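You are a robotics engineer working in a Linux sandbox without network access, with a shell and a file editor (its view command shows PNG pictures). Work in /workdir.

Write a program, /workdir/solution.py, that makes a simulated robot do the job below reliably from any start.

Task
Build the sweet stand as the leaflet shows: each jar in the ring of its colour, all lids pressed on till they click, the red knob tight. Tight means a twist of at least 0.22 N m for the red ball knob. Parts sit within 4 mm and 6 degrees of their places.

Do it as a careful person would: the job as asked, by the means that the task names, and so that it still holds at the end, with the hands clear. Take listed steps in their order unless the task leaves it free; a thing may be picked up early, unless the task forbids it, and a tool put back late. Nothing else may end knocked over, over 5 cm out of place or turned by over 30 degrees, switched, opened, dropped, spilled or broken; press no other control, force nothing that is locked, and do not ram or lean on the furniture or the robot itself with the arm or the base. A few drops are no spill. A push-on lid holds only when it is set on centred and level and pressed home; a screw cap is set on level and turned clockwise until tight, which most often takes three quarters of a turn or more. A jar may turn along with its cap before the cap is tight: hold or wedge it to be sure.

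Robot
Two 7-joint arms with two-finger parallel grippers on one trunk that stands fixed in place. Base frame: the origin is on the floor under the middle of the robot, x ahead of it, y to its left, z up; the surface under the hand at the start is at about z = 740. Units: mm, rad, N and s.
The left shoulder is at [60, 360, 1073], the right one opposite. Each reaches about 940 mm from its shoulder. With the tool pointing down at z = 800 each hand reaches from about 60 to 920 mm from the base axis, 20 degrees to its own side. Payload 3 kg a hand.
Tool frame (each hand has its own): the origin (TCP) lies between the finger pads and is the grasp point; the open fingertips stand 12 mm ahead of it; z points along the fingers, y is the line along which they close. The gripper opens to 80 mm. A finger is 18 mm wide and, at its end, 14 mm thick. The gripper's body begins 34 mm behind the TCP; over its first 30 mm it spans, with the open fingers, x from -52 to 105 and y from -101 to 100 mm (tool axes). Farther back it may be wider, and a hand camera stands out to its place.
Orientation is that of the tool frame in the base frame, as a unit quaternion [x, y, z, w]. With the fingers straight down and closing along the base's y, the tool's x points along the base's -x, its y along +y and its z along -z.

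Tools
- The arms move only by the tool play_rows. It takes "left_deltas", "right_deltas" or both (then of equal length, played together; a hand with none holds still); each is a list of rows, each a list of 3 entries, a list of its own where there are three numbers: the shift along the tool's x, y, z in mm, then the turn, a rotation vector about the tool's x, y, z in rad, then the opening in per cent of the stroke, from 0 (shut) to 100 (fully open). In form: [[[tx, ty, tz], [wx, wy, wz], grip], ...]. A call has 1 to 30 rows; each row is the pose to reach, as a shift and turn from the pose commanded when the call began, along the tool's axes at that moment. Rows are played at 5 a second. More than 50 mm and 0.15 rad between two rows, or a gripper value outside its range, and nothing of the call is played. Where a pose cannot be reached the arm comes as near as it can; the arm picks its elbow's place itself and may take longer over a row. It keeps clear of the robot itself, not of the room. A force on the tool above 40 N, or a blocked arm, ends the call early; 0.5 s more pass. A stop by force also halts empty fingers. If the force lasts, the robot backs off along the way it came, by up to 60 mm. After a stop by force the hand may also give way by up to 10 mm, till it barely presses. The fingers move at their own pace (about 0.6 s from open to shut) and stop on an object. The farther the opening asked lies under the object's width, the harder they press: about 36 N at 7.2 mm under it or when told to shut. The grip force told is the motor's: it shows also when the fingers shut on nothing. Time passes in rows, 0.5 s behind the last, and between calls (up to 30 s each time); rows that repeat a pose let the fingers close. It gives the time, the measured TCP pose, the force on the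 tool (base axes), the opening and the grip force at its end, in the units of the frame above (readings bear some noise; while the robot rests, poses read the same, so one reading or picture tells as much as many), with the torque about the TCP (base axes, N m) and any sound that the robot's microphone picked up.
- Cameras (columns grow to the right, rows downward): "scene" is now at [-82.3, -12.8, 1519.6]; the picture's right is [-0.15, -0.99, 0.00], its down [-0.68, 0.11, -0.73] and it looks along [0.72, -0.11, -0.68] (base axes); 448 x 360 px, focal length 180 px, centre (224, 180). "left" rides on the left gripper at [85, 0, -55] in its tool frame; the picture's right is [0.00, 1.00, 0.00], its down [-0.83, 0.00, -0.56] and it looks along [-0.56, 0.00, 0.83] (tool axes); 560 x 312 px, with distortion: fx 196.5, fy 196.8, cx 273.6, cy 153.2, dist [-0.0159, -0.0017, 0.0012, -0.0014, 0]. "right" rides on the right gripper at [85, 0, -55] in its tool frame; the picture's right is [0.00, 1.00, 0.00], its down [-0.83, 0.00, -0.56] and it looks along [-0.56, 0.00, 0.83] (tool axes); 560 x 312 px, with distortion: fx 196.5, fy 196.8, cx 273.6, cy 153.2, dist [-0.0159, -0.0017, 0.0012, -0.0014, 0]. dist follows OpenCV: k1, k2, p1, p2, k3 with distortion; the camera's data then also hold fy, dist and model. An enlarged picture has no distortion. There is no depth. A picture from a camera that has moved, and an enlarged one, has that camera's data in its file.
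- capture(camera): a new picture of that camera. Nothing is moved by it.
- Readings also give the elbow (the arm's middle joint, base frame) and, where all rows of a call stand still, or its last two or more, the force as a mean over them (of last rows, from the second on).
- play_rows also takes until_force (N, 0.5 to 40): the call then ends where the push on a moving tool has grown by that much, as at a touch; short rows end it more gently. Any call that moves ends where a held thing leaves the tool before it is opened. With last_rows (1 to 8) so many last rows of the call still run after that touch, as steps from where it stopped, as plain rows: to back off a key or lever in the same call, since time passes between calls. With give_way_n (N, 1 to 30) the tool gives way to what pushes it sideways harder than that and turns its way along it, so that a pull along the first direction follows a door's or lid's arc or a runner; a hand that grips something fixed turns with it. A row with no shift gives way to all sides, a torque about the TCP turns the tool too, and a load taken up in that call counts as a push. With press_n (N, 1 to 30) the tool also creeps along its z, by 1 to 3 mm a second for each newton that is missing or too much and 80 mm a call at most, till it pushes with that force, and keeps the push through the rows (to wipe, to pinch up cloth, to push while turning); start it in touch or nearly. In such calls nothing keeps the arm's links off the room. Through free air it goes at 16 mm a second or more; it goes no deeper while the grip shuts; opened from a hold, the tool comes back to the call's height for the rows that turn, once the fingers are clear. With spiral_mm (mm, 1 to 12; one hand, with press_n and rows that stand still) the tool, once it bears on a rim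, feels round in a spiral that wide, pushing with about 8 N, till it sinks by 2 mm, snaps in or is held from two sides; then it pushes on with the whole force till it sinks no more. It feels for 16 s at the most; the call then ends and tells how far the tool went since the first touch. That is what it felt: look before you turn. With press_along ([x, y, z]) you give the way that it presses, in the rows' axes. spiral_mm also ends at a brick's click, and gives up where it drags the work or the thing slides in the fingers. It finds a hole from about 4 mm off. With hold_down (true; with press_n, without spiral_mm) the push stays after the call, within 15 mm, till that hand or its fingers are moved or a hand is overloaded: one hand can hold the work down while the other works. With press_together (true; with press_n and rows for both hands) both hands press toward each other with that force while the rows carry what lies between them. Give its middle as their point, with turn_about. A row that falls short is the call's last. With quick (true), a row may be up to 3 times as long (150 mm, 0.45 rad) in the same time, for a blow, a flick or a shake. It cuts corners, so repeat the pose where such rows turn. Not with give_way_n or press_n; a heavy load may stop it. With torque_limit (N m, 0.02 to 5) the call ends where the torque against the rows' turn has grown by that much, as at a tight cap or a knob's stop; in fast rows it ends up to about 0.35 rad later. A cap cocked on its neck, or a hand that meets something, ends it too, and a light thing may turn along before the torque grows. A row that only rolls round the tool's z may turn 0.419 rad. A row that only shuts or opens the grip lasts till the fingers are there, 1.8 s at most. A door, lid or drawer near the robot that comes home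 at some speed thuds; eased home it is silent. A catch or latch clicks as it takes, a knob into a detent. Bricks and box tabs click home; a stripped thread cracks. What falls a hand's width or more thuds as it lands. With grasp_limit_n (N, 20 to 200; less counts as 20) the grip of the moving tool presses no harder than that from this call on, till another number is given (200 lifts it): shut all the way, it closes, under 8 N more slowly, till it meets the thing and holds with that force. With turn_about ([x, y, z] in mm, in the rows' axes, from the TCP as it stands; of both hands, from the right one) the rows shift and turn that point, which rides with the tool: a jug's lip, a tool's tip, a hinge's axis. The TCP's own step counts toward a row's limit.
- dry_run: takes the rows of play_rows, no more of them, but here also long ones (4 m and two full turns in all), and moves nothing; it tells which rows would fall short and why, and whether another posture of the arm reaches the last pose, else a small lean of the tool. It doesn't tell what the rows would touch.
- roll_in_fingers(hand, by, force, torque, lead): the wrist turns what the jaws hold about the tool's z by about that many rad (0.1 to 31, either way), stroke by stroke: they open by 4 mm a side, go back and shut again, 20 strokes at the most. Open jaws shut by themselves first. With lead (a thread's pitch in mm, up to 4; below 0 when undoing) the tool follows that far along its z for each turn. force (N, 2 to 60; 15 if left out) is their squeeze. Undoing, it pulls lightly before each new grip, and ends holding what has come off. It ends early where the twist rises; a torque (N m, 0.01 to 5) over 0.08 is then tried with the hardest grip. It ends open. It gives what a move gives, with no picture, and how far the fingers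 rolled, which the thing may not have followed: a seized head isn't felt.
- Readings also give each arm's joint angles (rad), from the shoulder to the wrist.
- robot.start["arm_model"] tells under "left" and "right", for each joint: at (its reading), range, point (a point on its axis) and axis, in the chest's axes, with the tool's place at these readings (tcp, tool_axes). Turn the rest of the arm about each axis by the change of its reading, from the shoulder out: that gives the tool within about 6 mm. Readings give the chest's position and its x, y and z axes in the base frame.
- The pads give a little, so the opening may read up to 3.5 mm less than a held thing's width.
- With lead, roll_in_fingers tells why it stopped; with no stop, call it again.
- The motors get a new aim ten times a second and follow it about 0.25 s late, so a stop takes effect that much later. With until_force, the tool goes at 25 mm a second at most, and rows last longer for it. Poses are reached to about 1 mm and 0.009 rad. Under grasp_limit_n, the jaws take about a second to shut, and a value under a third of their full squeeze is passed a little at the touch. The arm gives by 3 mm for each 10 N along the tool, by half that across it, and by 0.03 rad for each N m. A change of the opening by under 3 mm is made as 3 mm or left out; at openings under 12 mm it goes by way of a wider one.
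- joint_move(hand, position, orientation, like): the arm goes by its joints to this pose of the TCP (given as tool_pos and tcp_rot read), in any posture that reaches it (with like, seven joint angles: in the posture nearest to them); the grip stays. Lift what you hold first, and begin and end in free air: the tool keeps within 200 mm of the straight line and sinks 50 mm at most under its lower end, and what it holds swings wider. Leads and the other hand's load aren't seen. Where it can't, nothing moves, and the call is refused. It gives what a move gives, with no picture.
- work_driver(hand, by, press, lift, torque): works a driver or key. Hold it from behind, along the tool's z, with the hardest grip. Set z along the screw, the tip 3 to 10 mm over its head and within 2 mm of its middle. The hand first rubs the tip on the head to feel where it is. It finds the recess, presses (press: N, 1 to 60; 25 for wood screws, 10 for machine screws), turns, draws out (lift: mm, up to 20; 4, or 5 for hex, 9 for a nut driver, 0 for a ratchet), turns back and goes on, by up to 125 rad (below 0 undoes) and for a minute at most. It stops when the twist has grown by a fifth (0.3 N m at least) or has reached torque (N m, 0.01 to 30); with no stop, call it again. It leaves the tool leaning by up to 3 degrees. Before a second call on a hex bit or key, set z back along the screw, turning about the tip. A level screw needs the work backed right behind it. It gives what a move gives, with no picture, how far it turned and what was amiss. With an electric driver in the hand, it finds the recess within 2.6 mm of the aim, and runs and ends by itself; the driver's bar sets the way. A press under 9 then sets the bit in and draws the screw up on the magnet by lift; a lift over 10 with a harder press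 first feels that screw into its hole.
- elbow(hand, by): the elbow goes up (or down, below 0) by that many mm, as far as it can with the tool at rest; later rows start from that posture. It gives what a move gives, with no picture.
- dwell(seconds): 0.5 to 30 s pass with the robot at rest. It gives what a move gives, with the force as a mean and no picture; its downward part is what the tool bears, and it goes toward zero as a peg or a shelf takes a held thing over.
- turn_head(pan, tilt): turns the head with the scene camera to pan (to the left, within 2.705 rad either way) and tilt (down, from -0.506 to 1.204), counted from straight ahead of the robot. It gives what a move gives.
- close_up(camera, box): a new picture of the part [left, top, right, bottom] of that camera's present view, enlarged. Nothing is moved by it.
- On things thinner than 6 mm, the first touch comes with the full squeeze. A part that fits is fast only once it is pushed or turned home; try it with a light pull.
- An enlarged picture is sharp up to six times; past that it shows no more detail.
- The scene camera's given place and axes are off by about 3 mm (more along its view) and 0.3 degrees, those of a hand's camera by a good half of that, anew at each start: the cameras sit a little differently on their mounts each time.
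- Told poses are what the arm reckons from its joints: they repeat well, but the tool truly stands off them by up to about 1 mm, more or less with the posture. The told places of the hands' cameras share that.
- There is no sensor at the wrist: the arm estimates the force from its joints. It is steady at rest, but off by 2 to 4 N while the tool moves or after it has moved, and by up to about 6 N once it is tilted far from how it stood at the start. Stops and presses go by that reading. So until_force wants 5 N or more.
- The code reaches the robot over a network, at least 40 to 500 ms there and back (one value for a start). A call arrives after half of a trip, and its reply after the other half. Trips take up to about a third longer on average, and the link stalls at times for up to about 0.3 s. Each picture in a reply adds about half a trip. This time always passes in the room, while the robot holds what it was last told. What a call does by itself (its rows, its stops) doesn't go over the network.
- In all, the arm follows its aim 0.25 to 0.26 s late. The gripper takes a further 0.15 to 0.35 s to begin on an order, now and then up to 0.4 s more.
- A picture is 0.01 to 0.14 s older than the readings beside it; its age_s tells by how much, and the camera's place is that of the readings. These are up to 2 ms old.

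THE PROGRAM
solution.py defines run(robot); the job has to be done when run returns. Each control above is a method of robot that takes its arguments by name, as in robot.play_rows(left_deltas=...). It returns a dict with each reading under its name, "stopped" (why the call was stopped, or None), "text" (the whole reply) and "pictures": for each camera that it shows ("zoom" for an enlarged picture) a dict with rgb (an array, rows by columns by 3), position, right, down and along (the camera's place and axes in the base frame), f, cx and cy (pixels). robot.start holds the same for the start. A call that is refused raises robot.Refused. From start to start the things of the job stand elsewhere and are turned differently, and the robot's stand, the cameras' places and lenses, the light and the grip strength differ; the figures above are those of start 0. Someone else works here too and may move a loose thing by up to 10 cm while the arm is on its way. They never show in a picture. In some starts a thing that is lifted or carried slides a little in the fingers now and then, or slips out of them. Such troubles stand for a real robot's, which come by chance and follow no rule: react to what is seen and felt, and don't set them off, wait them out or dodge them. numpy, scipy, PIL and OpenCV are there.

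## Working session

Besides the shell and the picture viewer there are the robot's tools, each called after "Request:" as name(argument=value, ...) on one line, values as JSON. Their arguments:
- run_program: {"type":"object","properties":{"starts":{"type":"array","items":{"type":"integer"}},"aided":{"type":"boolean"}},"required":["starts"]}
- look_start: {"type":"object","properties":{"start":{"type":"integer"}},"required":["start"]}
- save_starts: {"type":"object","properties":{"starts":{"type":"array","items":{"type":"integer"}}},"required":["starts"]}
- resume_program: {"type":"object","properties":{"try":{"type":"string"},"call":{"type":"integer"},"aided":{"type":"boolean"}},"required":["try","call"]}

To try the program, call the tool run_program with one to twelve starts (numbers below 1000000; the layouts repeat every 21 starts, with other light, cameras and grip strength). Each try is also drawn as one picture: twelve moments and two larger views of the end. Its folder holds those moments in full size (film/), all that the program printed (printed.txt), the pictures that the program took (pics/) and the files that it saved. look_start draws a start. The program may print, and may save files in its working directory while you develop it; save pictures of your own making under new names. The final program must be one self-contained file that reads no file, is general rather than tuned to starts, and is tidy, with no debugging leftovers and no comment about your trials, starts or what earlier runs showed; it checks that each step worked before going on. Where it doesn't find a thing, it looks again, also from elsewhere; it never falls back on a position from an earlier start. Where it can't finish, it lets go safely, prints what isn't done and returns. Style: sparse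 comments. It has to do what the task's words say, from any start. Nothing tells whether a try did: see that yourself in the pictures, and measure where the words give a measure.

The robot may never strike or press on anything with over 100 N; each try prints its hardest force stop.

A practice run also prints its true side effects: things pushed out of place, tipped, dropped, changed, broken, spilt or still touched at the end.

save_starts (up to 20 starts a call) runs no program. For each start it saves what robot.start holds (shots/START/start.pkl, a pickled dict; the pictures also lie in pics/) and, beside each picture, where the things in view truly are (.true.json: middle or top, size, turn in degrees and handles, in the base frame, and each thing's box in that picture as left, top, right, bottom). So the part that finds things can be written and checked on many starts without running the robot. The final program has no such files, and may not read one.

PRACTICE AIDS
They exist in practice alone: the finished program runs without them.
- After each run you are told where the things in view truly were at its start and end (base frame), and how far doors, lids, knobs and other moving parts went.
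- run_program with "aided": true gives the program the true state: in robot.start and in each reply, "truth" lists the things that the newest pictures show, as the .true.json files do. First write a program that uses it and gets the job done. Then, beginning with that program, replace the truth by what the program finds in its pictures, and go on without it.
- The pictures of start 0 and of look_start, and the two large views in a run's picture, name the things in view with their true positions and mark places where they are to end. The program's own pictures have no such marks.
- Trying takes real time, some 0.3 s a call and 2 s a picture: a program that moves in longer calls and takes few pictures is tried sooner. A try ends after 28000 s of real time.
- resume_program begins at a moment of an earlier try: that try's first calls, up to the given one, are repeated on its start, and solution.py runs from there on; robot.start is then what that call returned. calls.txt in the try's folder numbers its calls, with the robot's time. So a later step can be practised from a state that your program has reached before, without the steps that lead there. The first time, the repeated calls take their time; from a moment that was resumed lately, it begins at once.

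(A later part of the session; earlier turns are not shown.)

View /workdir/tmp/m.png

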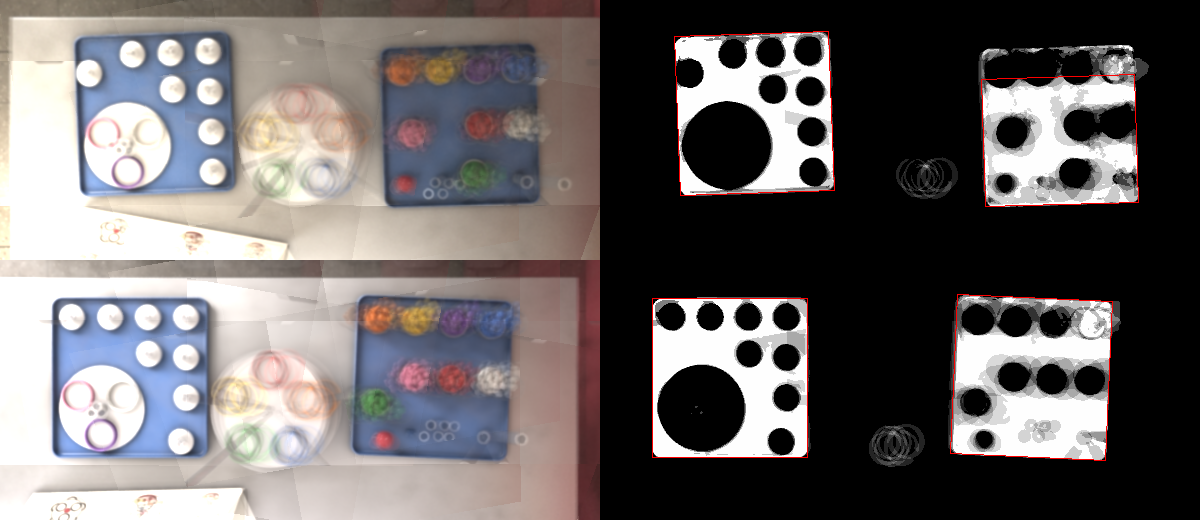

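```bash
cd /workdir && ls && cat build.sh && wc -l src/* && cat src/a_kin.py src/b_move.py
```

```text
build.sh
exp1.py
exp2.py
exp3.py
kin.py
lib0.py
pics
runs
shots
solution.py
src
start0
tmp
#!/bin/sh
cd /workdir
cat src/[a-f]_*.py > solution.py
[ "$1" = log ] && cat src/z_log.py >> solution.py
[ "$1" = cheat ] && sed 's/^CHEAT = False/CHEAT = True/' src/z_log.py >> solution.py
python3 -c "import ast;ast.parse(open('/workdir/solution.py').read())" && wc solution.py
  131 src/a_kin.py
  189 src/b_move.py
  200 src/c_see.py
   83 src/d_parts.py
  120 src/e_survey.py
  477 src/f_job.py
   57 src/z_log.py
 1257 total
from typing import NamedTuple

import numpy as np
import cv2
from scipy.optimize import linear_sum_assignment
from scipy.signal import fftconvolve
from scipy.sparse.csgraph import dijkstra
from scipy.spatial.transform import Rotation

UP = np.array([0.0, 0.0, 1.0])
DEG = np.pi / 180
TABLE = 740.0
WALL_Y = 505.0


def rot_z(a):
    c, s, o = np.cos(a), np.sin(a), np.zeros(np.shape(a))
    return np.moveaxis(np.array([[c, -s, o], [s, c, o], [o, o, o + 1]]), (0, 1), (-2, -1))


def rot_y(a):
    c, s, o = np.cos(a), np.sin(a), np.zeros(np.shape(a))
    return np.moveaxis(np.array([[c, o, s], [o, o + 1, o], [-s, o, c]]), (0, 1), (-2, -1))


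def attitude(yaw, pitch):
    """Tool axes with level jaws; the camera faces along yaw and the fingers lean that way by pitch."""
    return rot_z(yaw) @ rot_y(np.pi - np.asarray(pitch, float))


def wrap(a):
    return (a + np.pi) % (2 * np.pi) - np.pi


def apply(R, v):
    return (R @ np.asarray(v, float)[..., None])[..., 0]


def norm(v):
    return np.linalg.norm(v, axis=-1)


class Kinematics:
    """Closed-form model of one arm; the left arm is the mirror image of the right one."""
    UPPER, FORE, HAND = np.array([82.5, 0, 316]), np.array([-82.5, 0, 384]), np.array([-88.0, 0, 207])

    def __init__(self, side, start):
        model = start['arm_model'][side]
        self.limits = np.array(model['range'])
        self.shoulder = np.array(model['point'][0]) + start['chest position']
        self.mirror = np.array([1, -1 if side == 'left' else 1, 1])

    def forward(self, q):
        """TCP, tool axes, and the arm's links as balls (centre, radius)."""
        q = np.moveaxis(np.asarray(q, float), -1, 0)
        R3 = rot_z(q[0]) @ rot_y(q[1]) @ rot_z(q[2])
        R4 = R3 @ rot_y(q[3])
        R5 = R4 @ rot_z(q[4])
        R6 = R5 @ rot_y(q[5])
        elbow = R3 @ self.UPPER
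        wrist = elbow + R4 @ self.FORE
        links = [(elbow, 85), (elbow / 2, 70)]
        links += [(wrist + R5 @ [0, y, -z], r) for y, z, r in (
            (-10, 0, 52), (35, 0, 54), (82, 0, 50), (82, 50, 42), (76, 100, 42), (55, 150, 48),
            (20, 200, 56), (0, 260, 62), (0, 330, 66))]
        links += [(wrist + R6 @ [-44, 0, 0], 50)]
        centres = np.stack([c for c, _ in links], -2) * self.mirror + self.shoulder
        tcp = (wrist + R6 @ self.HAND) * self.mirror + self.shoulder
        return tcp, R6 @ rot_z(q[6]) * np.outer(self.mirror, self.mirror), centres, np.array([r for _, r in links])

    def inverse(self, p, R, q7):
        """Joint angles with the elbow up for a given last joint; NaN where the pose is out of reach."""
        R6 = R * np.outer(self.mirror, self.mirror) @ rot_z(-q7)
        wrist = (p - self.shoulder) * self.mirror - R6 @ self.HAND
        a, b = norm(self.UPPER), norm(self.FORE)
        straight = np.arctan2(82.5, 316) + np.arctan2(82.5, 384)
        with np.errstate(invalid='ignore'):
            q4 = straight + np.arccos((norm(wrist) ** 2 - a * a - b * b) / (2 * a * b))
            v4 = rot_y(-q4) @ self.UPPER + self.FORE
            v6 = apply(np.swapaxes(R6, -1, -2), wrist)
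            spread = np.arccos(v4[..., 2] / np.hypot(v6[..., 0], v6[..., 2]))
        found = []
        for sign in (1, -1):
            q6 = wrap(sign * spread - np.arctan2(v6[..., 0], v6[..., 2]) - 1) + 1
            u = apply(rot_y(q6), v6)
            q5 = wrap(np.arctan2(0, v4[..., 0]) - np.arctan2(u[..., 1], u[..., 0]))
            R3 = R6 @ rot_y(-q6) @ rot_z(-q5) @ rot_y(-q4)
            for s in (1, -1):
                q1 = np.arctan2(s * R3[..., 1, 2], s * R3[..., 0, 2])
                q3 = np.arctan2(s * R3[..., 2, 1], -s * R3[..., 2, 0])
                q2 = s * np.arccos(np.clip(R3[..., 2, 2], -1, 1))
                found.append(np.stack([q1, q2, q3, q4, q5, q6, q7 + 0 * q1], -1))
        return np.stack(found, -2)

    def margin(self, q):
        return np.nan_to_num(np.minimum(q - self.limits[:, 0], self.limits[:, 1] - q).min(-1), nan=-1)


def box_balls(xs, ys, zs, r, step):
    axes = [np.linspace(lo + r, hi - r, max(1, int(np.ceil((hi - lo - 2 * r) / step)) + 1)) for lo, hi in (xs, ys, zs)]
    grid = np.stack(np.meshgrid(*axes), -1).reshape(-1, 3)
    return np.c_[grid, np.full(len(grid), r)]


HAND_BALLS = np.vstack([
    box_balls((-20, 20), (-102, 102), (-46, -34), 6, 9.5),
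    box_balls((-21, 21), (-104, 104), (-124, -38), 21, 20),
    box_balls((-53, -31), (-16, 16), (-100, -46), 4, 8),
    box_balls((75, 107), (-14, 14), (-82, -48), 10, 8),
    [[x, 0, -95 + (x - 30) * 0.55, 6] for x in range(30, 80, 8)],
    [[0, y, -135, 26] for y in (-68, -45, 45, 68)],
    [[0, 0, -z, 46] for z in range(135, 270, 22)],
    [[0, 0, -100, 34]]])


def hand_balls(opening):
    finger = [[x, y, z, r] for x in (-5, 5) for y, z, r in (
        (4, 8, 4.5), (10, 8, 4.5), (4, 0, 4.5), (10, 0, 4.5), (14, -8, 5), (18, -16, 5), (21, -23, 5), (20, -31, 6))]
    finger = np.array(finger) + [0, opening / 2, 0, 0]
    return np.vstack([finger, finger * [1, -1, 1, 1], HAND_BALLS])


def gap_to(cylinders, centres, radii):
    """Least distance from balls to upright cylinders given as rows of x, y, radius, bottom, top."""
    gap = np.full(centres.shape[:-2], 500.0)
    for x, y, r, z0, z1 in cylinders:
        side = np.hypot(centres[..., 0] - x, centres[..., 1] - y) - r
        end = np.abs(centres[..., 2] - (z0 + z1) / 2) - (z1 - z0) / 2
        d = np.hypot(np.maximum(side, 0), np.maximum(end, 0)) + np.minimum(np.maximum(side, end), 0)
        gap = np.minimum(gap, (d - radii).min(-1))
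    return gap


class Trouble(Exception):
    """A step did not work as planned."""


class Space:
    """What the arms keep clear of: upright cylinders, the table, the wall on the left and the leaflet."""

    def __init__(self, cylinders, leaflet_x):
        self.cylinders, self.leaflet_x = cylinders, leaflet_x

    def gap(self, centres, radii):
        x, y, z = np.moveaxis(centres, -1, 0)
        leaflet = np.maximum(np.maximum(0.92 * (self.leaflet_x - x) + 0.39 * (z - TABLE), y + 235), z - 1010)
        room = (np.minimum(leaflet, WALL_Y - y) - radii).min(-1)
        return np.minimum(room, gap_to(self.cylinders, centres, radii))

    def tool_gap(self, p, R, balls):
        """Gap of tool-borne balls to all things, and their height over the trays' rims."""
        centres = p[..., None, :] + balls[:, :3] @ np.swapaxes(R, -1, -2)
        return self.gap(centres, balls[:, 3]), (centres[..., 2] - balls[:, 3]).min(-1) - (TABLE + 12)


def shortfall(value, wanted):
    return np.maximum(0, 1 - value / wanted) ** 2


class Arm:
    LAST_JOINT = np.arange(-3.5, 1.95, 0.04)

    def __init__(self, robot, side):
        self.robot, self.side = robot, side
        self.kin = Kinematics(side, robot.start)
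        self.grip = 100.0
        self.mount = np.zeros(3)
        self.parked = False
        self.way_out = None
        self.heard = ''
        self.rng = np.random.default_rng(0)
        self.hold(None)
        self.read(robot.start)

    def hold(self, part, foot=None, axes=None):
        """Notes what is in the hand, with its foot and axes in the tool frame."""
        self.held, self.foot, self.axes, self.load = part, foot, axes, np.zeros((0, 4))
        if part:
            balls = part.balls()
            self.load = np.c_[foot + balls[:, :3] @ axes.T, balls[:, 3]]

    def read(self, reply):
        self.p = np.array(reply[self.side + '_tool_pos'], float)
        self.R = Rotation.from_quat(reply[self.side + '_tcp_rot']).as_matrix()
        self.q = np.array(reply[self.side + '_joint angles'], float)
        self.force = np.array(reply[self.side + '_wrist_force'], float)
        self.opening = reply[self.side + '_opening']
        self.heard += ' '.join(line for line in reply['text'].splitlines() if line.startswith('heard'))
        return reply

    def cylinders(self):
        _, _, centres, radii = self.kin.forward(self.q)
        hand = np.array([[0, y, -70, 60] for y in (-60, 0, 60)] + [[0, 0, 0, 55], [80, 0, -65, 35], [0, 0, -200, 60]])
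        centres, radii = np.vstack([centres, self.p + hand[:, :3] @ self.R.T]), np.r_[radii, hand[:, 3]]
        return [(x, y, r + 20, z - r - 20, z + r + 20) for (x, y, z), r in zip(centres, radii)]

    def play(self, rows, **options):
        rows = [[np.asarray(t, float).tolist(), np.asarray(w, float).tolist(), self.grip] for t, w in rows]
        return self.read(self.robot.play_rows(**{self.side + '_deltas': rows}, **options))

    def jaws(self, opening):
        self.grip = float(np.clip(opening / 0.8, 0, 100))
        return self.play([(np.zeros(3), np.zeros(3))] * 2)

    def slide(self, shift, step=15.0, **options):
        """Straight move by a shift in base axes."""
        n = int(np.clip(np.ceil(norm(shift) / step), 1, 30))
        return self.play([(self.R.T @ shift * k / n, np.zeros(3)) for k in range(1, n + 1)], **options)

    def jump(self, p, R, like=None):
        like = self.q if like is None else like
        try:
            reply = self.robot.joint_move(hand=self.side, position=np.asarray(p).tolist(), like=like.tolist(),
                                          orientation=Rotation.from_matrix(R).as_quat().tolist())
        except self.robot.Refused as refusal:
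            raise Trouble(f'{self.side} arm: {refusal}')
        self.read(reply)
        if reply['stopped']:
            raise Trouble(f'{self.side} arm stopped: {reply["stopped"]}')

    def postures(self, p, R):
        q = self.kin.inverse(p, R, self.LAST_JOINT).reshape(-1, 7)
        q = q[self.kin.margin(q) > 0.06]
        return q[(q[:, 3] > 0.68) & (np.abs(q[:, 0]) < 1.9) & (q[:, 1] > -0.9) & (np.abs(q[:, 2]) < 2.0)]

    def nearest(self, p, R, like):
        q = self.postures(p, R)
        return q[norm(q - like).argmin()] if len(q) else None

    def strain(self, q, space):
        """Cost of postures: near things, near the joints' ends, stretched or with the elbow swung far out."""
        _, _, centres, radii = self.kin.forward(q)
        gap = np.minimum(space.gap(centres, radii), (centres[..., 2] - radii).min(-1) - TABLE - 20)
        cost = (3 * shortfall(gap, 45) + shortfall(self.kin.margin(q), 0.35) + shortfall(q[..., 3] - 0.6, 0.35)
                + 0.03 * (q[..., 4] ** 2 + q[..., 2] ** 2) + 0.004 * q[..., 6] ** 2)
        return np.where((gap > 8) & (centres[..., 0, 2] > 1080), cost, np.inf)

    def approaches(self, point, pitch, yaws, balls, rise, space, offset=np.zeros(3)):
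        """For each yaw, the cost and top posture of coming straight down till the tool's point offset is at point."""
        R = attitude(yaws, pitch + 0 * yaws)
        low = point - R @ offset
        heights = np.linspace(0, rise, int(rise / 22) + 2)
        gap, floor = space.tool_gap(low + heights[:, None, None] * UP, R, balls)
        gap, floor = gap.min(0), floor.min(0)
        costs, tops = np.full(len(yaws), np.inf), [None] * len(yaws)
        for i in np.flatnonzero((gap > 3.5) & (floor > 0)):
            q = self.postures(low[i], R[i])
            high = self.postures(low[i] + rise * UP, R[i])
            if len(q) and len(high):
                apart = norm(q[:, None] - high)
                cost = np.maximum(self.strain(q, space), self.strain(high, space)[apart.argmin(1)])
                cost += 0.3 * np.maximum(0, apart.min(1) - rise / 150) ** 2
                costs[i], tops[i] = cost.min() + 3 * shortfall(gap[i], 25), high[apart[cost.argmin()].argmin()]
        return costs, tops

    def gaps(self, q, space):
        p, R, centres, radii = self.kin.forward(q)
        gap, floor = space.tool_gap(p, R, np.vstack([hand_balls(self.opening), self.load]))
        links = np.minimum(space.gap(centres, radii), (centres[..., 2] - radii).min(-1) - TABLE - 12)
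        gap = np.minimum(np.minimum(gap, floor + 5), links - 8)
        if self.held:
            gap = np.where((R @ self.axes[:, 2])[..., 2] > np.cos(12 * DEG), gap, -50)
        return gap, p

    def route(self, goal, space):
        """Postures to pass on the way to goal, from a lazily checked roadmap."""
        ends = np.array([self.q, goal])
        end_gap, end_p = self.gaps(ends, space)
        end_R = self.kin.forward(ends)[1]
        yaw = np.arctan2(-end_R[:, 0, 1], end_R[:, 1, 1])
        pitch = np.arctan2(-end_R[:, 2, 0], -end_R[:, 2, 2])

        def clear(a, b):
            n = int(max(np.abs(b - a)[:4].max() / 0.025, np.abs(b - a).max() / 0.07)) + 3
            gap, p = self.gaps(np.linspace(a, b, n), space)
            wanted = (end_gap - 2.5 + 0.12 * norm(p[:, None] - end_p)).min(1)
            return (gap >= np.minimum(wanted, 20)).all()

        nodes, checked = list(ends), {}
        for spread in (0, 40, 70, 110, 150, 200):
            for k in range(24 if spread else 0):
                t = (0, 1)[k % 2] if k < 8 else self.rng.random()
                like = ends[0] + t * (ends[1] - ends[0])
                p = end_p[0] + t * (end_p[1] - end_p[0]) + self.rng.normal(0, spread * (0.3 if k < 8 else 1), 3)
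                p[2] = max(p[2], end_p[:, 2].min()) + self.rng.random() * 1.5 * spread
                turn = wrap(yaw[1] - yaw[0] - (ends[0, 6] - ends[1, 6]) * self.kin.mirror[1])
                turn += (ends[0, 6] - ends[1, 6]) * self.kin.mirror[1]
                heading = yaw[0] + t * turn + self.rng.normal(0, spread / 250)
                q = self.nearest(p, attitude(heading, pitch[0] + t * (pitch[1] - pitch[0])), like)
                if q is not None and self.gaps(q, space)[0] > min(22, end_gap.min() + 5):
                    nodes.append(q)
            weight = norm((np.array(nodes)[:, None] - nodes) * [1.5, 1.5, 1, 1.5, 0.7, 0.7, 0.4]) + 0.3
            for (i, j), ok in checked.items():
                weight[i, j] = weight[j, i] = weight[i, j] if ok else 0
            for _ in range(150):
                before = dijkstra(weight, indices=1, return_predecessors=True)[1]
                if before[0] < 0:
                    break
                path = [0]
                while path[-1] != 1:
                    path.append(before[path[-1]])
                for i, j in zip(path, path[1:]):
                    key = (min(i, j), max(i, j))
                    if key not in checked:
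                        checked[key] = clear(nodes[i], nodes[j])
                    if not checked[key]:
                        weight[i, j] = weight[j, i] = 0
                        break
                else:
                    return [nodes[i] for i in path]
        raise Trouble(f'no free way for the {self.side} arm')

    def travel(self, goal, space):
        path = self.route(goal, space)
        self.parked, self.way_out = False, None
        for a, b in zip(path, path[1:]):
            length = norm(np.diff(self.kin.forward(np.array([a, b]))[0], axis=0))[0]
            n = int(max(length / 300, np.abs(b - a)[:6].max() / 1.2)) + 1
            for q in np.linspace(a, b, n + 1)[1:]:
                self.jump(*self.kin.forward(q)[:2], q)
```

```bash
cd /workdir && cat src/c_see.py src/d_parts.py src/e_survey.py
```

```text
# Colours are differences of the logarithms of red, green and blue from their mean.
COLOURS = {'red': (0.56, -0.25, -0.31), 'orange': (0.56, -0.02, -0.54), 'yellow': (0.44, 0.21, -0.65),
           'green': (-0.13, 0.33, -0.20), 'blue': (-0.28, -0.05, 0.33), 'purple': (0.06, -0.24, 0.18),
           'pink': (0.30, -0.22, -0.08), 'white': (0.05, 0.01, -0.06)}
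TRAY_COLOUR = np.array([-0.25, 0.0, 0.25])
LIGHT, ANY = np.full(3, 0.58), np.zeros(3)
PICTURE, FOCAL = np.array([560.0, 312.0]), 196.5
CAMERA = np.array([85.0, 0.0, -54.5])
CAMERA_AXES = np.array([[0, 1, 0], [-0.827, 0, -0.5622], [-0.5622, 0, 0.827]]).T
X, Y, Z, _, _, TURN = np.diag([1, 1, 1, DEG, DEG, DEG])


def unit(v):
    return v / norm(v)[..., None]


def tone(colour):
    """The mix of channels in which a colour stands out from both table and tray."""
    return LIGHT if colour == 'white' else unit(COLOURS[colour] - TRAY_COLOUR / 2)


# An outline is rows of point, tangent, outward direction and the tone that falls off outward (ANY: not known).
def arc(eye, centre, r, mix, part=0, inner=False):
    """A level circle; part 1 is its half that faces the eye, -1 the other half."""
    a = np.linspace(0, 2 * np.pi, int(24 + 1.2 * r), endpoint=False)
    out = np.stack([np.cos(a), np.sin(a), 0 * a], 1)
    points = centre + r * out
    rows = np.stack([points, np.cross(UP, out), -out if inner else out, mix + 0 * out], 1)
    return rows[part * ((eye - points) * out).sum(1) >= 0]


def line(a, b, out, mix, step=2.0):
    points = np.linspace(a, b, int(norm(np.subtract(b, a)) / step) + 3)[1:-1]
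    return np.stack(np.broadcast_arrays(points, unit(np.subtract(b, a)), np.array(out, float), mix), 1)


def flanks(eye, r, z0, z1, mix):
    """The two straight edges that an upright cylinder shows."""
    if np.hypot(*eye[:2]) < r + 0.12 * abs(eye[2] - z0):
        return np.zeros((0, 4, 3))
    heading, spread = np.arctan2(eye[1], eye[0]), np.arccos(r / np.hypot(*eye[:2]))
    outs = [np.array([np.cos(a), np.sin(a), 0]) for a in (heading - spread, heading + spread)]
    return np.vstack([line(r * out + z0 * UP, r * out + z1 * UP, out, mix, 2 + (z1 - z0) / 40) for out in outs])


def ball(eye, centre, r, mix):
    distance = norm(eye - centre)
    turn = Rotation.align_vectors([eye - centre], [UP])[0].as_matrix()
    rows = arc(eye, r * r / distance * UP, r * np.sqrt(1 - (r / distance) ** 2), mix)
    rows[:, :3] = rows[:, :3] @ turn.T
    rows[:, 0] += centre
    return rows


def ring(eye, foot, colour):
    mix, top = tone(colour), foot + RING_HEIGHT * UP
    return np.vstack([arc(eye, foot, 31.1, mix, 1), arc(eye, top, 31.1, mix, -1),
                      arc(eye, top, 28.2, mix, 1, True), arc(eye, foot, 28.2, mix, -1, True)])


def hidden(points, eye, cylinders):
    """Which points lie behind upright cylinders."""
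    mask = np.zeros(len(points), bool)
    ray = eye - points
    for x, y, r, z0, z1 in cylinders:
        ends = np.clip((np.array([[z0], [z1]]) - points[:, 2]) / (ray[:, 2] + 1e-9), 0, 1)
        to_axis = [x, y] - points[:, :2]
        t = np.clip((to_axis * ray[:, :2]).sum(1) / (norm(ray[:, :2]) ** 2 + 1e-9), ends.min(0), ends.max(0))
        mask |= (norm(to_axis - t[:, None] * ray[:, :2]) < r) & (ends[0] != ends[1])
    return mask


class View:
    """An enlarged picture of a hand's camera; mount is how far the camera sits off its told place, in tool axes."""

    def __init__(self, picture, mount):
        self.axes = np.array([picture[key] for key in ('right', 'down', 'along')]).T
        self.R = self.axes @ CAMERA_AXES.T
        self.p = picture['position'] - self.R @ CAMERA
        self.eye = picture['position'] + self.R @ mount
        self.f, self.centre = picture['f'], np.array([picture['cx'], picture['cy']]) - 0.5
        self.tones = np.log(cv2.GaussianBlur(picture['rgb'].astype(np.float32), (0, 0), 1.1) + 15)
        self.slopes = [cv2.Scharr(self.tones, -1, dx, 1 - dx, scale=1 / 32) for dx in (1, 0)]
        self.free = np.zeros(self.tones.shape[:2], np.float32)
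        self.free[3:-3, 3:-3] = 1

    def project(self, points):
        d = (points - self.eye) @ self.axes
        return self.centre + self.f * d[..., :2] / np.maximum(d[..., 2:], 1)

    def cover_hand(self, opening):
        """Marks where the fingers and the gripper's body block the view."""
        sections = [(9.5, -1.5, 14, 13), (9.5, -1.5, 14, -6), (11, 5, 25, -16), (15, 8, 30, -34)]
        solids = [[(x, side * (opening / 2 + y), z) for width, inner, outer, z in pair for x in (-width, width) for y in (inner, outer)]
                  for pair in zip(sections, sections[1:]) for side in (1, -1)]
        solids += [[(x, y, z) for x in (-21, 21) for y in (-104, 104) for z in (-33, -60)]]
        for corners in solids:
            pixels = self.project(self.p + np.array(corners) @ self.R.T).round().astype(np.int32)
            cv2.fillConvexPoly(self.free, cv2.convexHull(pixels), 0)

    @staticmethod
    def sample(image, pixels):
        grid = pixels.astype(np.float32).reshape(-1, pixels.shape[-2], 2)
        return cv2.remap(image, grid, None, cv2.INTER_LINEAR).reshape(pixels.shape[:-1] + image.shape[2:])

    def contrast(self, pixels, normals, mix):
        """Steepness of the picture across and along edges."""
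        gx, gy = (self.sample(slope, pixels) for slope in self.slopes)
        nx, ny = normals[:, :1], normals[:, 1:]
        across, along = -gx * nx - gy * ny, gx * ny - gy * nx
        known = mix.any(1)
        return [np.where(known, (g * mix).sum(-1), norm(g)) for g in (across, along)]

    def agreement(self, pixels, normals, mix):
        across, along = self.contrast(pixels, normals, mix)
        return (np.maximum(across, 0) ** 2 - along ** 2) / (across ** 2 + along ** 2 + 0.015 ** 2)

    def edges(self, outline, pos, R, blockers):
        """The visible part of an outline at a pose: points, pixels, normals in the picture and tones."""
        rows = outline(R.T @ (self.eye - pos))
        points, tangents, outs = pos + rows[:, 0] @ R.T, rows[:, 1] @ R.T, rows[:, 2] @ R.T
        pixels = self.project(points)
        normals = unit(self.project(points + 0.1 * tangents) - pixels)[:, ::-1] * [1, -1]
        normals *= np.sign(((self.project(points + 0.1 * outs) - pixels) * normals).sum(1))[:, None]
        seen = (self.sample(self.free, pixels) > 0.9) & ~hidden(points, self.eye, blockers)
        return points[seen], pixels[seen], normals[seen], rows[seen, 3]

    def offsets(self, pixels, normals, mix, reach):
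        """How far out along the normals the picture's edges lie, and how sure each is."""
        steps = np.arange(-reach, reach + 0.1, 0.5)
        across, along = self.contrast(pixels + steps[:, None, None] * normals, normals, mix)
        peak = (across[1:-1] >= across[:-2]) & (across[1:-1] > across[2:]) & (across[1:-1] > 1.5 * abs(along[1:-1]))
        merit = peak * np.sqrt(np.maximum(across[1:-1], 0)) * np.exp(-(steps[1:-1, None] / reach) ** 2)
        k, i = merit.argmax(0) + 1, np.arange(len(pixels))
        before, top, after = across[k - 1, i], across[k, i], across[k + 1, i]
        fine = np.clip((before - after) / np.minimum(4 * (before - 2 * top + after), -1e-9), -0.25, 0.25)
        return steps[k] + fine, (merit.max(0) > 0) * top ** 2 / (top ** 2 + 0.015 ** 2)


def match(views, outline, pos, R, motions, spans, blockers=(), stiffness=4.0):
    """Fits an outline to pictures. Each motion is a shift and a turn about pos, searched within its span.

    Returns the position, the axes and the share of the visible outline that lies on edges.
    """
    motions, spans = np.array(motions, float), np.array(spans, float)

    def linearise():
        for view in views:
            points, pixels, normals, mix = view.edges(outline, pos, R, blockers)
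            if len(points):
                moved = points + 0.01 * (motions[:, None, :3] + np.cross(motions[:, None, 3:], points - pos))
                yield view, pixels, normals, mix, (view.project(moved) - pixels) / 0.01

    def move(amounts):
        twist = amounts @ motions
        return pos + twist[:3], Rotation.from_rotvec(twist[3:]).as_matrix() @ R

    seen = list(linearise())
    if sum(len(pixels) for _, pixels, *_ in seen) < 15:
        return pos, R, 0.0
    rates = np.max([np.sqrt((flow ** 2).sum(2).mean(1)) for *_, flow in seen], 0)
    counts = (spans * rates / 2.2).astype(int)
    while np.prod(2 * counts + 1) > 9000:
        counts[counts.argmax()] -= 1
    grid = np.stack(np.meshgrid(*[np.arange(-n, n + 1) * s / max(n, 1) for n, s in zip(counts, spans)]), -1)
    grid = grid.reshape(-1, len(spans))
    merit = sum(view.agreement(pixels + np.tensordot(grid, flow, 1), normals, mix).sum(1)
                for view, pixels, normals, mix, flow in seen)
    total = grid[(merit * (1 - 0.1 * ((grid / spans) ** 2).mean(1))).argmax()]
    pos, R = move(total)
    for reach in (4, 3, 2.5, 2.5):
        rows = [(np.einsum('kni,ni->nk', flow, normals), *view.offsets(pixels, normals, mix, reach))
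                for view, pixels, normals, mix, flow in linearise()]
        if not rows:
            return pos, R, 0.0
        J, off, sure = (np.concatenate(column) for column in zip(*rows))
        step, prior = np.zeros(len(spans)), stiffness / spans ** 2
        for _ in range(5):
            weight = sure / (1 + ((off - J @ step) / (0.25 * reach)) ** 2)
            step = np.linalg.solve(J.T * weight @ J + np.diag(prior), J.T * weight @ off - prior * total)
        total = total + step
        pos, R = move(step)
    return pos, R, float((sure * (abs(off - J @ step) < 1.2)).mean())


def pad_outline(eye):
    """Edges of the black pads of the open fingers, in the tool frame."""
    edges = [((8.8, 49.1, -4), (8.8, 49.1, 9), (0, 1, 0), -LIGHT), ((8.8, 44, 9.7), (8.8, 49, 9.7), UP, -LIGHT),
             ((8.8, 44, -5.2), (8.8, 47.8, -5.2), -UP, -LIGHT), ((-8.8, 44, -5.2), (-8.8, 47.8, -5.2), (-1, 0, 0), ANY),
             ((8.8, 47.8, -5.2), (-8.8, 47.8, -5.2), (0, 1, 0), -LIGHT)]
    return np.vstack([line(a * side, b * side, out * side, mix, 0.7) for a, b, out, mix in edges
                      for side in np.array([[1, 1, 1], [1, -1, 1]])])


def mount_from(picture):
    view = View(picture, np.zeros(3))
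    pos, _, share = match([view], pad_outline, view.p, view.R, np.c_[view.R.T, np.zeros((3, 3))], (8, 6, 9))
    return view.R.T @ (view.p - pos), share


class Kind(NamedTuple):
    shape: tuple  # cylinders as radius, bottom, top
    grip: float  # height of the grasp over the foot
    width: float  # opening when held
    wide: float  # opening on the way in
    pitches: tuple  # how the fingers may lean when the part is fitted
    rise: float  # height over its place from which it comes straight down


JAR = Kind(((27, 0, 57), (21.5, 57, 75)), 70, 41, 56, (0, 10, 5, 20, 30, 35), 60)
LID = Kind(((25.5, 0, 13), (8, 13, 28)), 21.5, 14.6, 34, (0, 10, 5, 20, 30, 35), 50)
LONG = Kind(((10, 0, 125),), 113, 19.4, 40, (55, 60), 256)
SHORT = Kind(((10, 0, 60),), 46, 19.4, 40, (0, 10, 20), 90)
TIER = Kind(((86, 0, 13), (12, 0, 40)), 25, 23.7, 42, (-45, -50, -40), 132)
KNOB = Kind(((16.5, 0, 36),), 21, 32, 50, (0,), 38)
BASE = Kind(((112, 0, 44), (5, 0, 269)), 248, 10, 36, (0, 10, 20), 40)

PLATE, TIER_PLATE, RING_HEIGHT, LID_SEAT, ROD_TOP = 36, 5, 8, 66, 269
STACK = {LONG: 36, TIER: 161, SHORT: 201, KNOB: 261}
LOWER = {'blue': 36, 'green': -36, 'orange': 108, 'yellow': -108, 'red': 180}
UPPER = {'purple': 0, 'white': 120, 'pink': -120}


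def polar(r, azimuth, z):
    return np.array([r * np.cos(azimuth * DEG), r * np.sin(azimuth * DEG), z])


def rod_outline(eye):
    top = arc(eye, ROD_TOP * UP, 2.8, ANY)
    return np.vstack([top, flanks(eye, 5, ROD_TOP - 35, ROD_TOP - 11, ANY)])


class Part:
    def __init__(self, name, kind, colour=None):
        self.name, self.kind, self.colour = name, kind, colour
        self.radius, self.height = kind.shape[0][0], kind.shape[-1][2]
        self.pos, self.yaw = None, 0.0
        self.on_stand = self.done = False

    def cylinders(self):
        x, y, z = self.pos
        return [(x, y, r, z + z0, z + z1) for r, z0, z1 in self.kind.shape]

    def balls(self):
        rows = []
        for r, z0, z1 in self.kind.shape:
            if r < 17:
                rows += [(0, 0, z, r) for z in np.linspace(z0 + 6, z1 - 6, int((z1 - z0) / 8) + 1)]
            else:
                rows += [(*polar(r - 6, a, z), 6.5) for a in np.linspace(0, 360, int(0.6 * r), endpoint=False)
                         for z in np.linspace(z0 + 6, z1 - 6, int((z1 - z0) / 16) + 1)]
        return np.array(rows, float)

    def ring(self, colour):
        """Middle of the floor of one of this plate's rings."""
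        local = polar(76, LOWER[colour], PLATE) if self.kind is BASE else polar(52, UPPER[colour], TIER_PLATE)
        return self.pos + rot_z(self.yaw) @ local

    def outline(self, eye):
        top = self.height * UP
        if self.kind is BASE:
            rows = [arc(eye, PLATE * UP, 112, ANY)] + [ring(eye, polar(76, a, PLATE), c) for c, a in LOWER.items()]
        elif self.kind is TIER:
            rows = [ring(eye, polar(52, UPPER[c], TIER_PLATE), c) for c in ('purple', 'pink')]
            rows += [arc(eye, TIER_PLATE * UP, 86, ANY), arc(eye, top, 12, ANY)]
        elif self.kind is JAR:
            mix = ANY if self.colour == 'white' else tone(self.colour)
            rows = [arc(eye, 16.5 * UP, 26.8, mix, 1), arc(eye, 36.4 * UP, 26.8, ANY, 1), arc(eye, 3.6 * UP, 26.8, ANY, 1),
                    flanks(eye, 26.8, 8, 55, ANY), arc(eye, 74.6 * UP, 20.6, ANY, -1)]
        elif self.kind is LID:
            rim = arc(eye, 10.7 * UP, 25.1, ANY, int(eye[2] < 30))
            rows = [rim[~hidden(rim[:, 0], eye, [(0, 0, 8.5, 11, 28)])], arc(eye, 0.2 * UP, 25, ANY, 1),
                    flanks(eye, 25, 0, 11, ANY), arc(eye, 27.3 * UP, 7.2, ANY, -1 if eye[2] > 40 else 1)]
        elif self.kind is KNOB:
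            rows = [ball(eye, 20.5 * UP, 16.2, tone('red'))]
            rows = [rows[0][(rows[0][:, 0, 2] < 32) & (rows[0][:, 0, 2] > 9)]]
        else:
            rows = [flanks(eye, 10, 0, self.height, ANY), arc(eye, top, 9.9, ANY, int(eye[2] < top[2] + 15))]
            if eye[2] > top[2] + 15:
                rows += [arc(eye, top, 5.4, LIGHT, inner=True)]
        return np.vstack(rows)


class TopView:
    """Pictures from above, laid on level planes over the table."""
    STEP = 2.0
    CELLS = np.stack(np.meshgrid(np.arange(480, 1000, STEP), np.arange(-760, 440, STEP), indexing='ij'), -1)

    def __init__(self, views):
        self.views = views
        self.room = np.full(self.CELLS.shape[:2], np.inf)

    def layers(self, z):
        cells = np.dstack([self.CELLS, np.full(self.CELLS.shape[:2], z)])
        for view in self.views:
            pixels = view.project(cells)
            yield view.sample(view.tones, pixels), view.sample(view.free, pixels) > 0.9

    @staticmethod
    def slope(image, blur):
        down, right = np.gradient(cv2.GaussianBlur(image.astype(np.float32), (0, 0), blur))
        return down + 1j * right

    def circles(self, z, radii, mix, blur=0.7, power=1):
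        """How well level circles are outlined around each cell; a negative radius is a hole, power 2 takes any edge."""
        total, count = 0, 0.7
        for tones, seen in self.layers(z):
            slope = self.slope(tones @ mix, blur)
            total, count = total + seen * (-slope / (abs(slope) + 0.025)) ** power, count + seen
        reach = int(max(np.abs(radii)) / self.STEP) + 2
        offset = self.STEP * np.add.outer(np.arange(-reach, reach + 1), 1j * np.arange(-reach, reach + 1))
        kernel = 0
        for r in radii:
            rim = np.maximum(0, 1 - abs(abs(offset) - abs(r)) / self.STEP)
            kernel = kernel + rim / rim.sum() * (-np.sign(r) * np.exp(-1j * np.angle(offset))) ** power
        return fftconvolve(total / count, kernel / len(radii), 'same').real

    def sweets(self, z):
        """How lumpy and of what colour each cell is."""
        lumps, colour, count = 0, 0, 1e-6
        for tones, seen in self.layers(z):
            slope = self.slope(tones @ LIGHT, 0.5)
            slope = seen * slope / (abs(slope) + 0.06)
            energy, a, b = (cv2.GaussianBlur(m, (0, 0), 3) for m in (abs(slope) ** 2, (slope ** 2).real, (slope ** 2).imag))
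            lumps, count = lumps + seen * np.log(energy - np.hypot(a, b) + 0.01), count + seen
            colour = colour + seen[..., None] * (tones - tones.mean(2, keepdims=True))
        lumps = np.exp((lumps + 0.3 * np.log(0.01)) / (count + 0.3))
        return cv2.GaussianBlur(lumps, (0, 0), 5), cv2.GaussianBlur(colour / count[..., None], (0, 0), 4)

    def trays(self):
        """Corners of the two blue trays, the left one first."""
        blue, count = 0, 0
        for tones, seen in self.layers(TABLE + 10):
            blue, count = blue + seen * (tones[..., 2] - tones[..., 0] > 0.25), count + seen
        mask = cv2.morphologyEx((blue > 0.5 * count).astype(np.uint8), cv2.MORPH_OPEN, np.ones((3, 3)))
        _, labels, stats, _ = cv2.connectedComponentsWithStats(mask)
        large = (labels > 0) & (stats[labels, cv2.CC_STAT_AREA] > 1200)
        halves = [self.CELLS[large & (side * (self.CELLS[..., 1] + 170) > 0)] for side in (1, -1)]
        return [cv2.boxPoints(cv2.minAreaRect(cells.astype(np.float32))) for cells in halves if len(cells) > 5000]

    def claim(self, score, radius, least):
        """The best cell that no other part takes up, if it is good enough."""
        score = np.where(self.room > radius - 4, score, -1)
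        if score.max() < least:
            return None
        cell = self.CELLS.reshape(-1, 2)[score.argmax()]
        self.keep_off(cell, radius)
        return cell

    def keep_off(self, pos, radius):
        self.room = np.minimum(self.room, norm(self.CELLS - pos[:2]) - radius)

    def find(self, parts, trays):
        """Sets the places of the parts; those not seen get None."""
        lumps, colours = self.sweets(TABLE + 55)
        detectors = {
            BASE: lambda: (self.circles(TABLE + PLATE, [112], LIGHT, power=2), 0.3),
            TIER: lambda: (self.circles(TABLE + 8, [86], LIGHT), 0.48),
            LONG: lambda: (self.circles(TABLE + 127, [10, -5.5], LIGHT, 0.5), 0.43),
            SHORT: lambda: (self.circles(TABLE + 62, [10, -5.5], LIGHT, 0.5), 0.45),
            LID: lambda: (self.circles(TABLE + 14, [25.5], LIGHT) - lumps / 2, 0.44),
            KNOB: lambda: (self.circles(TABLE + 24, [17], tone('red'), 1) - lumps, 0.35)}
        for kind, detector in detectors.items():
            wanted = [part for part in parts if part.kind is kind]
            score, least = detector() if wanted else (None, None)
            for part in wanted:
                part.pos = self.claim(score, part.radius, least)
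        jars = [part for part in parts if part.kind is JAR]
        lumps[(self.CELLS[..., 0] > 900) & (self.CELLS[..., 1] < -200)] = 0
        cells = [cell for cell in (self.claim(lumps, 24, 0.18) for _ in jars) if cell is not None]
        for jar in jars:
            jar.pos = None
        if cells:
            seen = colours[tuple(((cells - self.CELLS[0, 0]) / self.STEP).astype(int).T)]
            misfit = norm(seen[:, None] - [COLOURS[jar.colour] for jar in jars])
            for i, j in zip(*linear_sum_assignment(misfit ** 2)):
                jars[j].pos = cells[i] if misfit[i, j] < 0.4 else None
        for part in parts:
            if part.pos is not None:
                self.refine(part, trays)

    def refine(self, part, trays):
        pos = np.append(part.pos, TABLE if part.kind is BASE else floor_at(part.pos, trays))
        if part.kind in (BASE, TIER):
            yaws = np.arange(0, 360, 3) * DEG
            merit = [sum(view.agreement(*edges[1:]).sum() for view in self.views
                         for edges in [view.edges(part.outline, pos, rot_z(yaw), ())] if len(edges[0]))
                     for yaw in yaws]
            part.pos, R, _ = match(self.views, part.outline, pos, rot_z(yaws[np.argmax(merit)]), [X, Y, TURN], (4, 4, 4))
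            part.yaw = np.arctan2(R[1, 0], R[0, 0])
        else:
            span = 8 if part.kind is JAR else 4
            part.pos = match(self.views, part.outline, pos, np.eye(3), [X, Y], (span, span))[0]


def depth_in(trays, xy):
    return max(cv2.pointPolygonTest(tray, (float(xy[0]), float(xy[1])), True) for tray in trays)


def floor_at(xy, trays):
    return TABLE + 4 * (depth_in(trays, xy) > 0)
```

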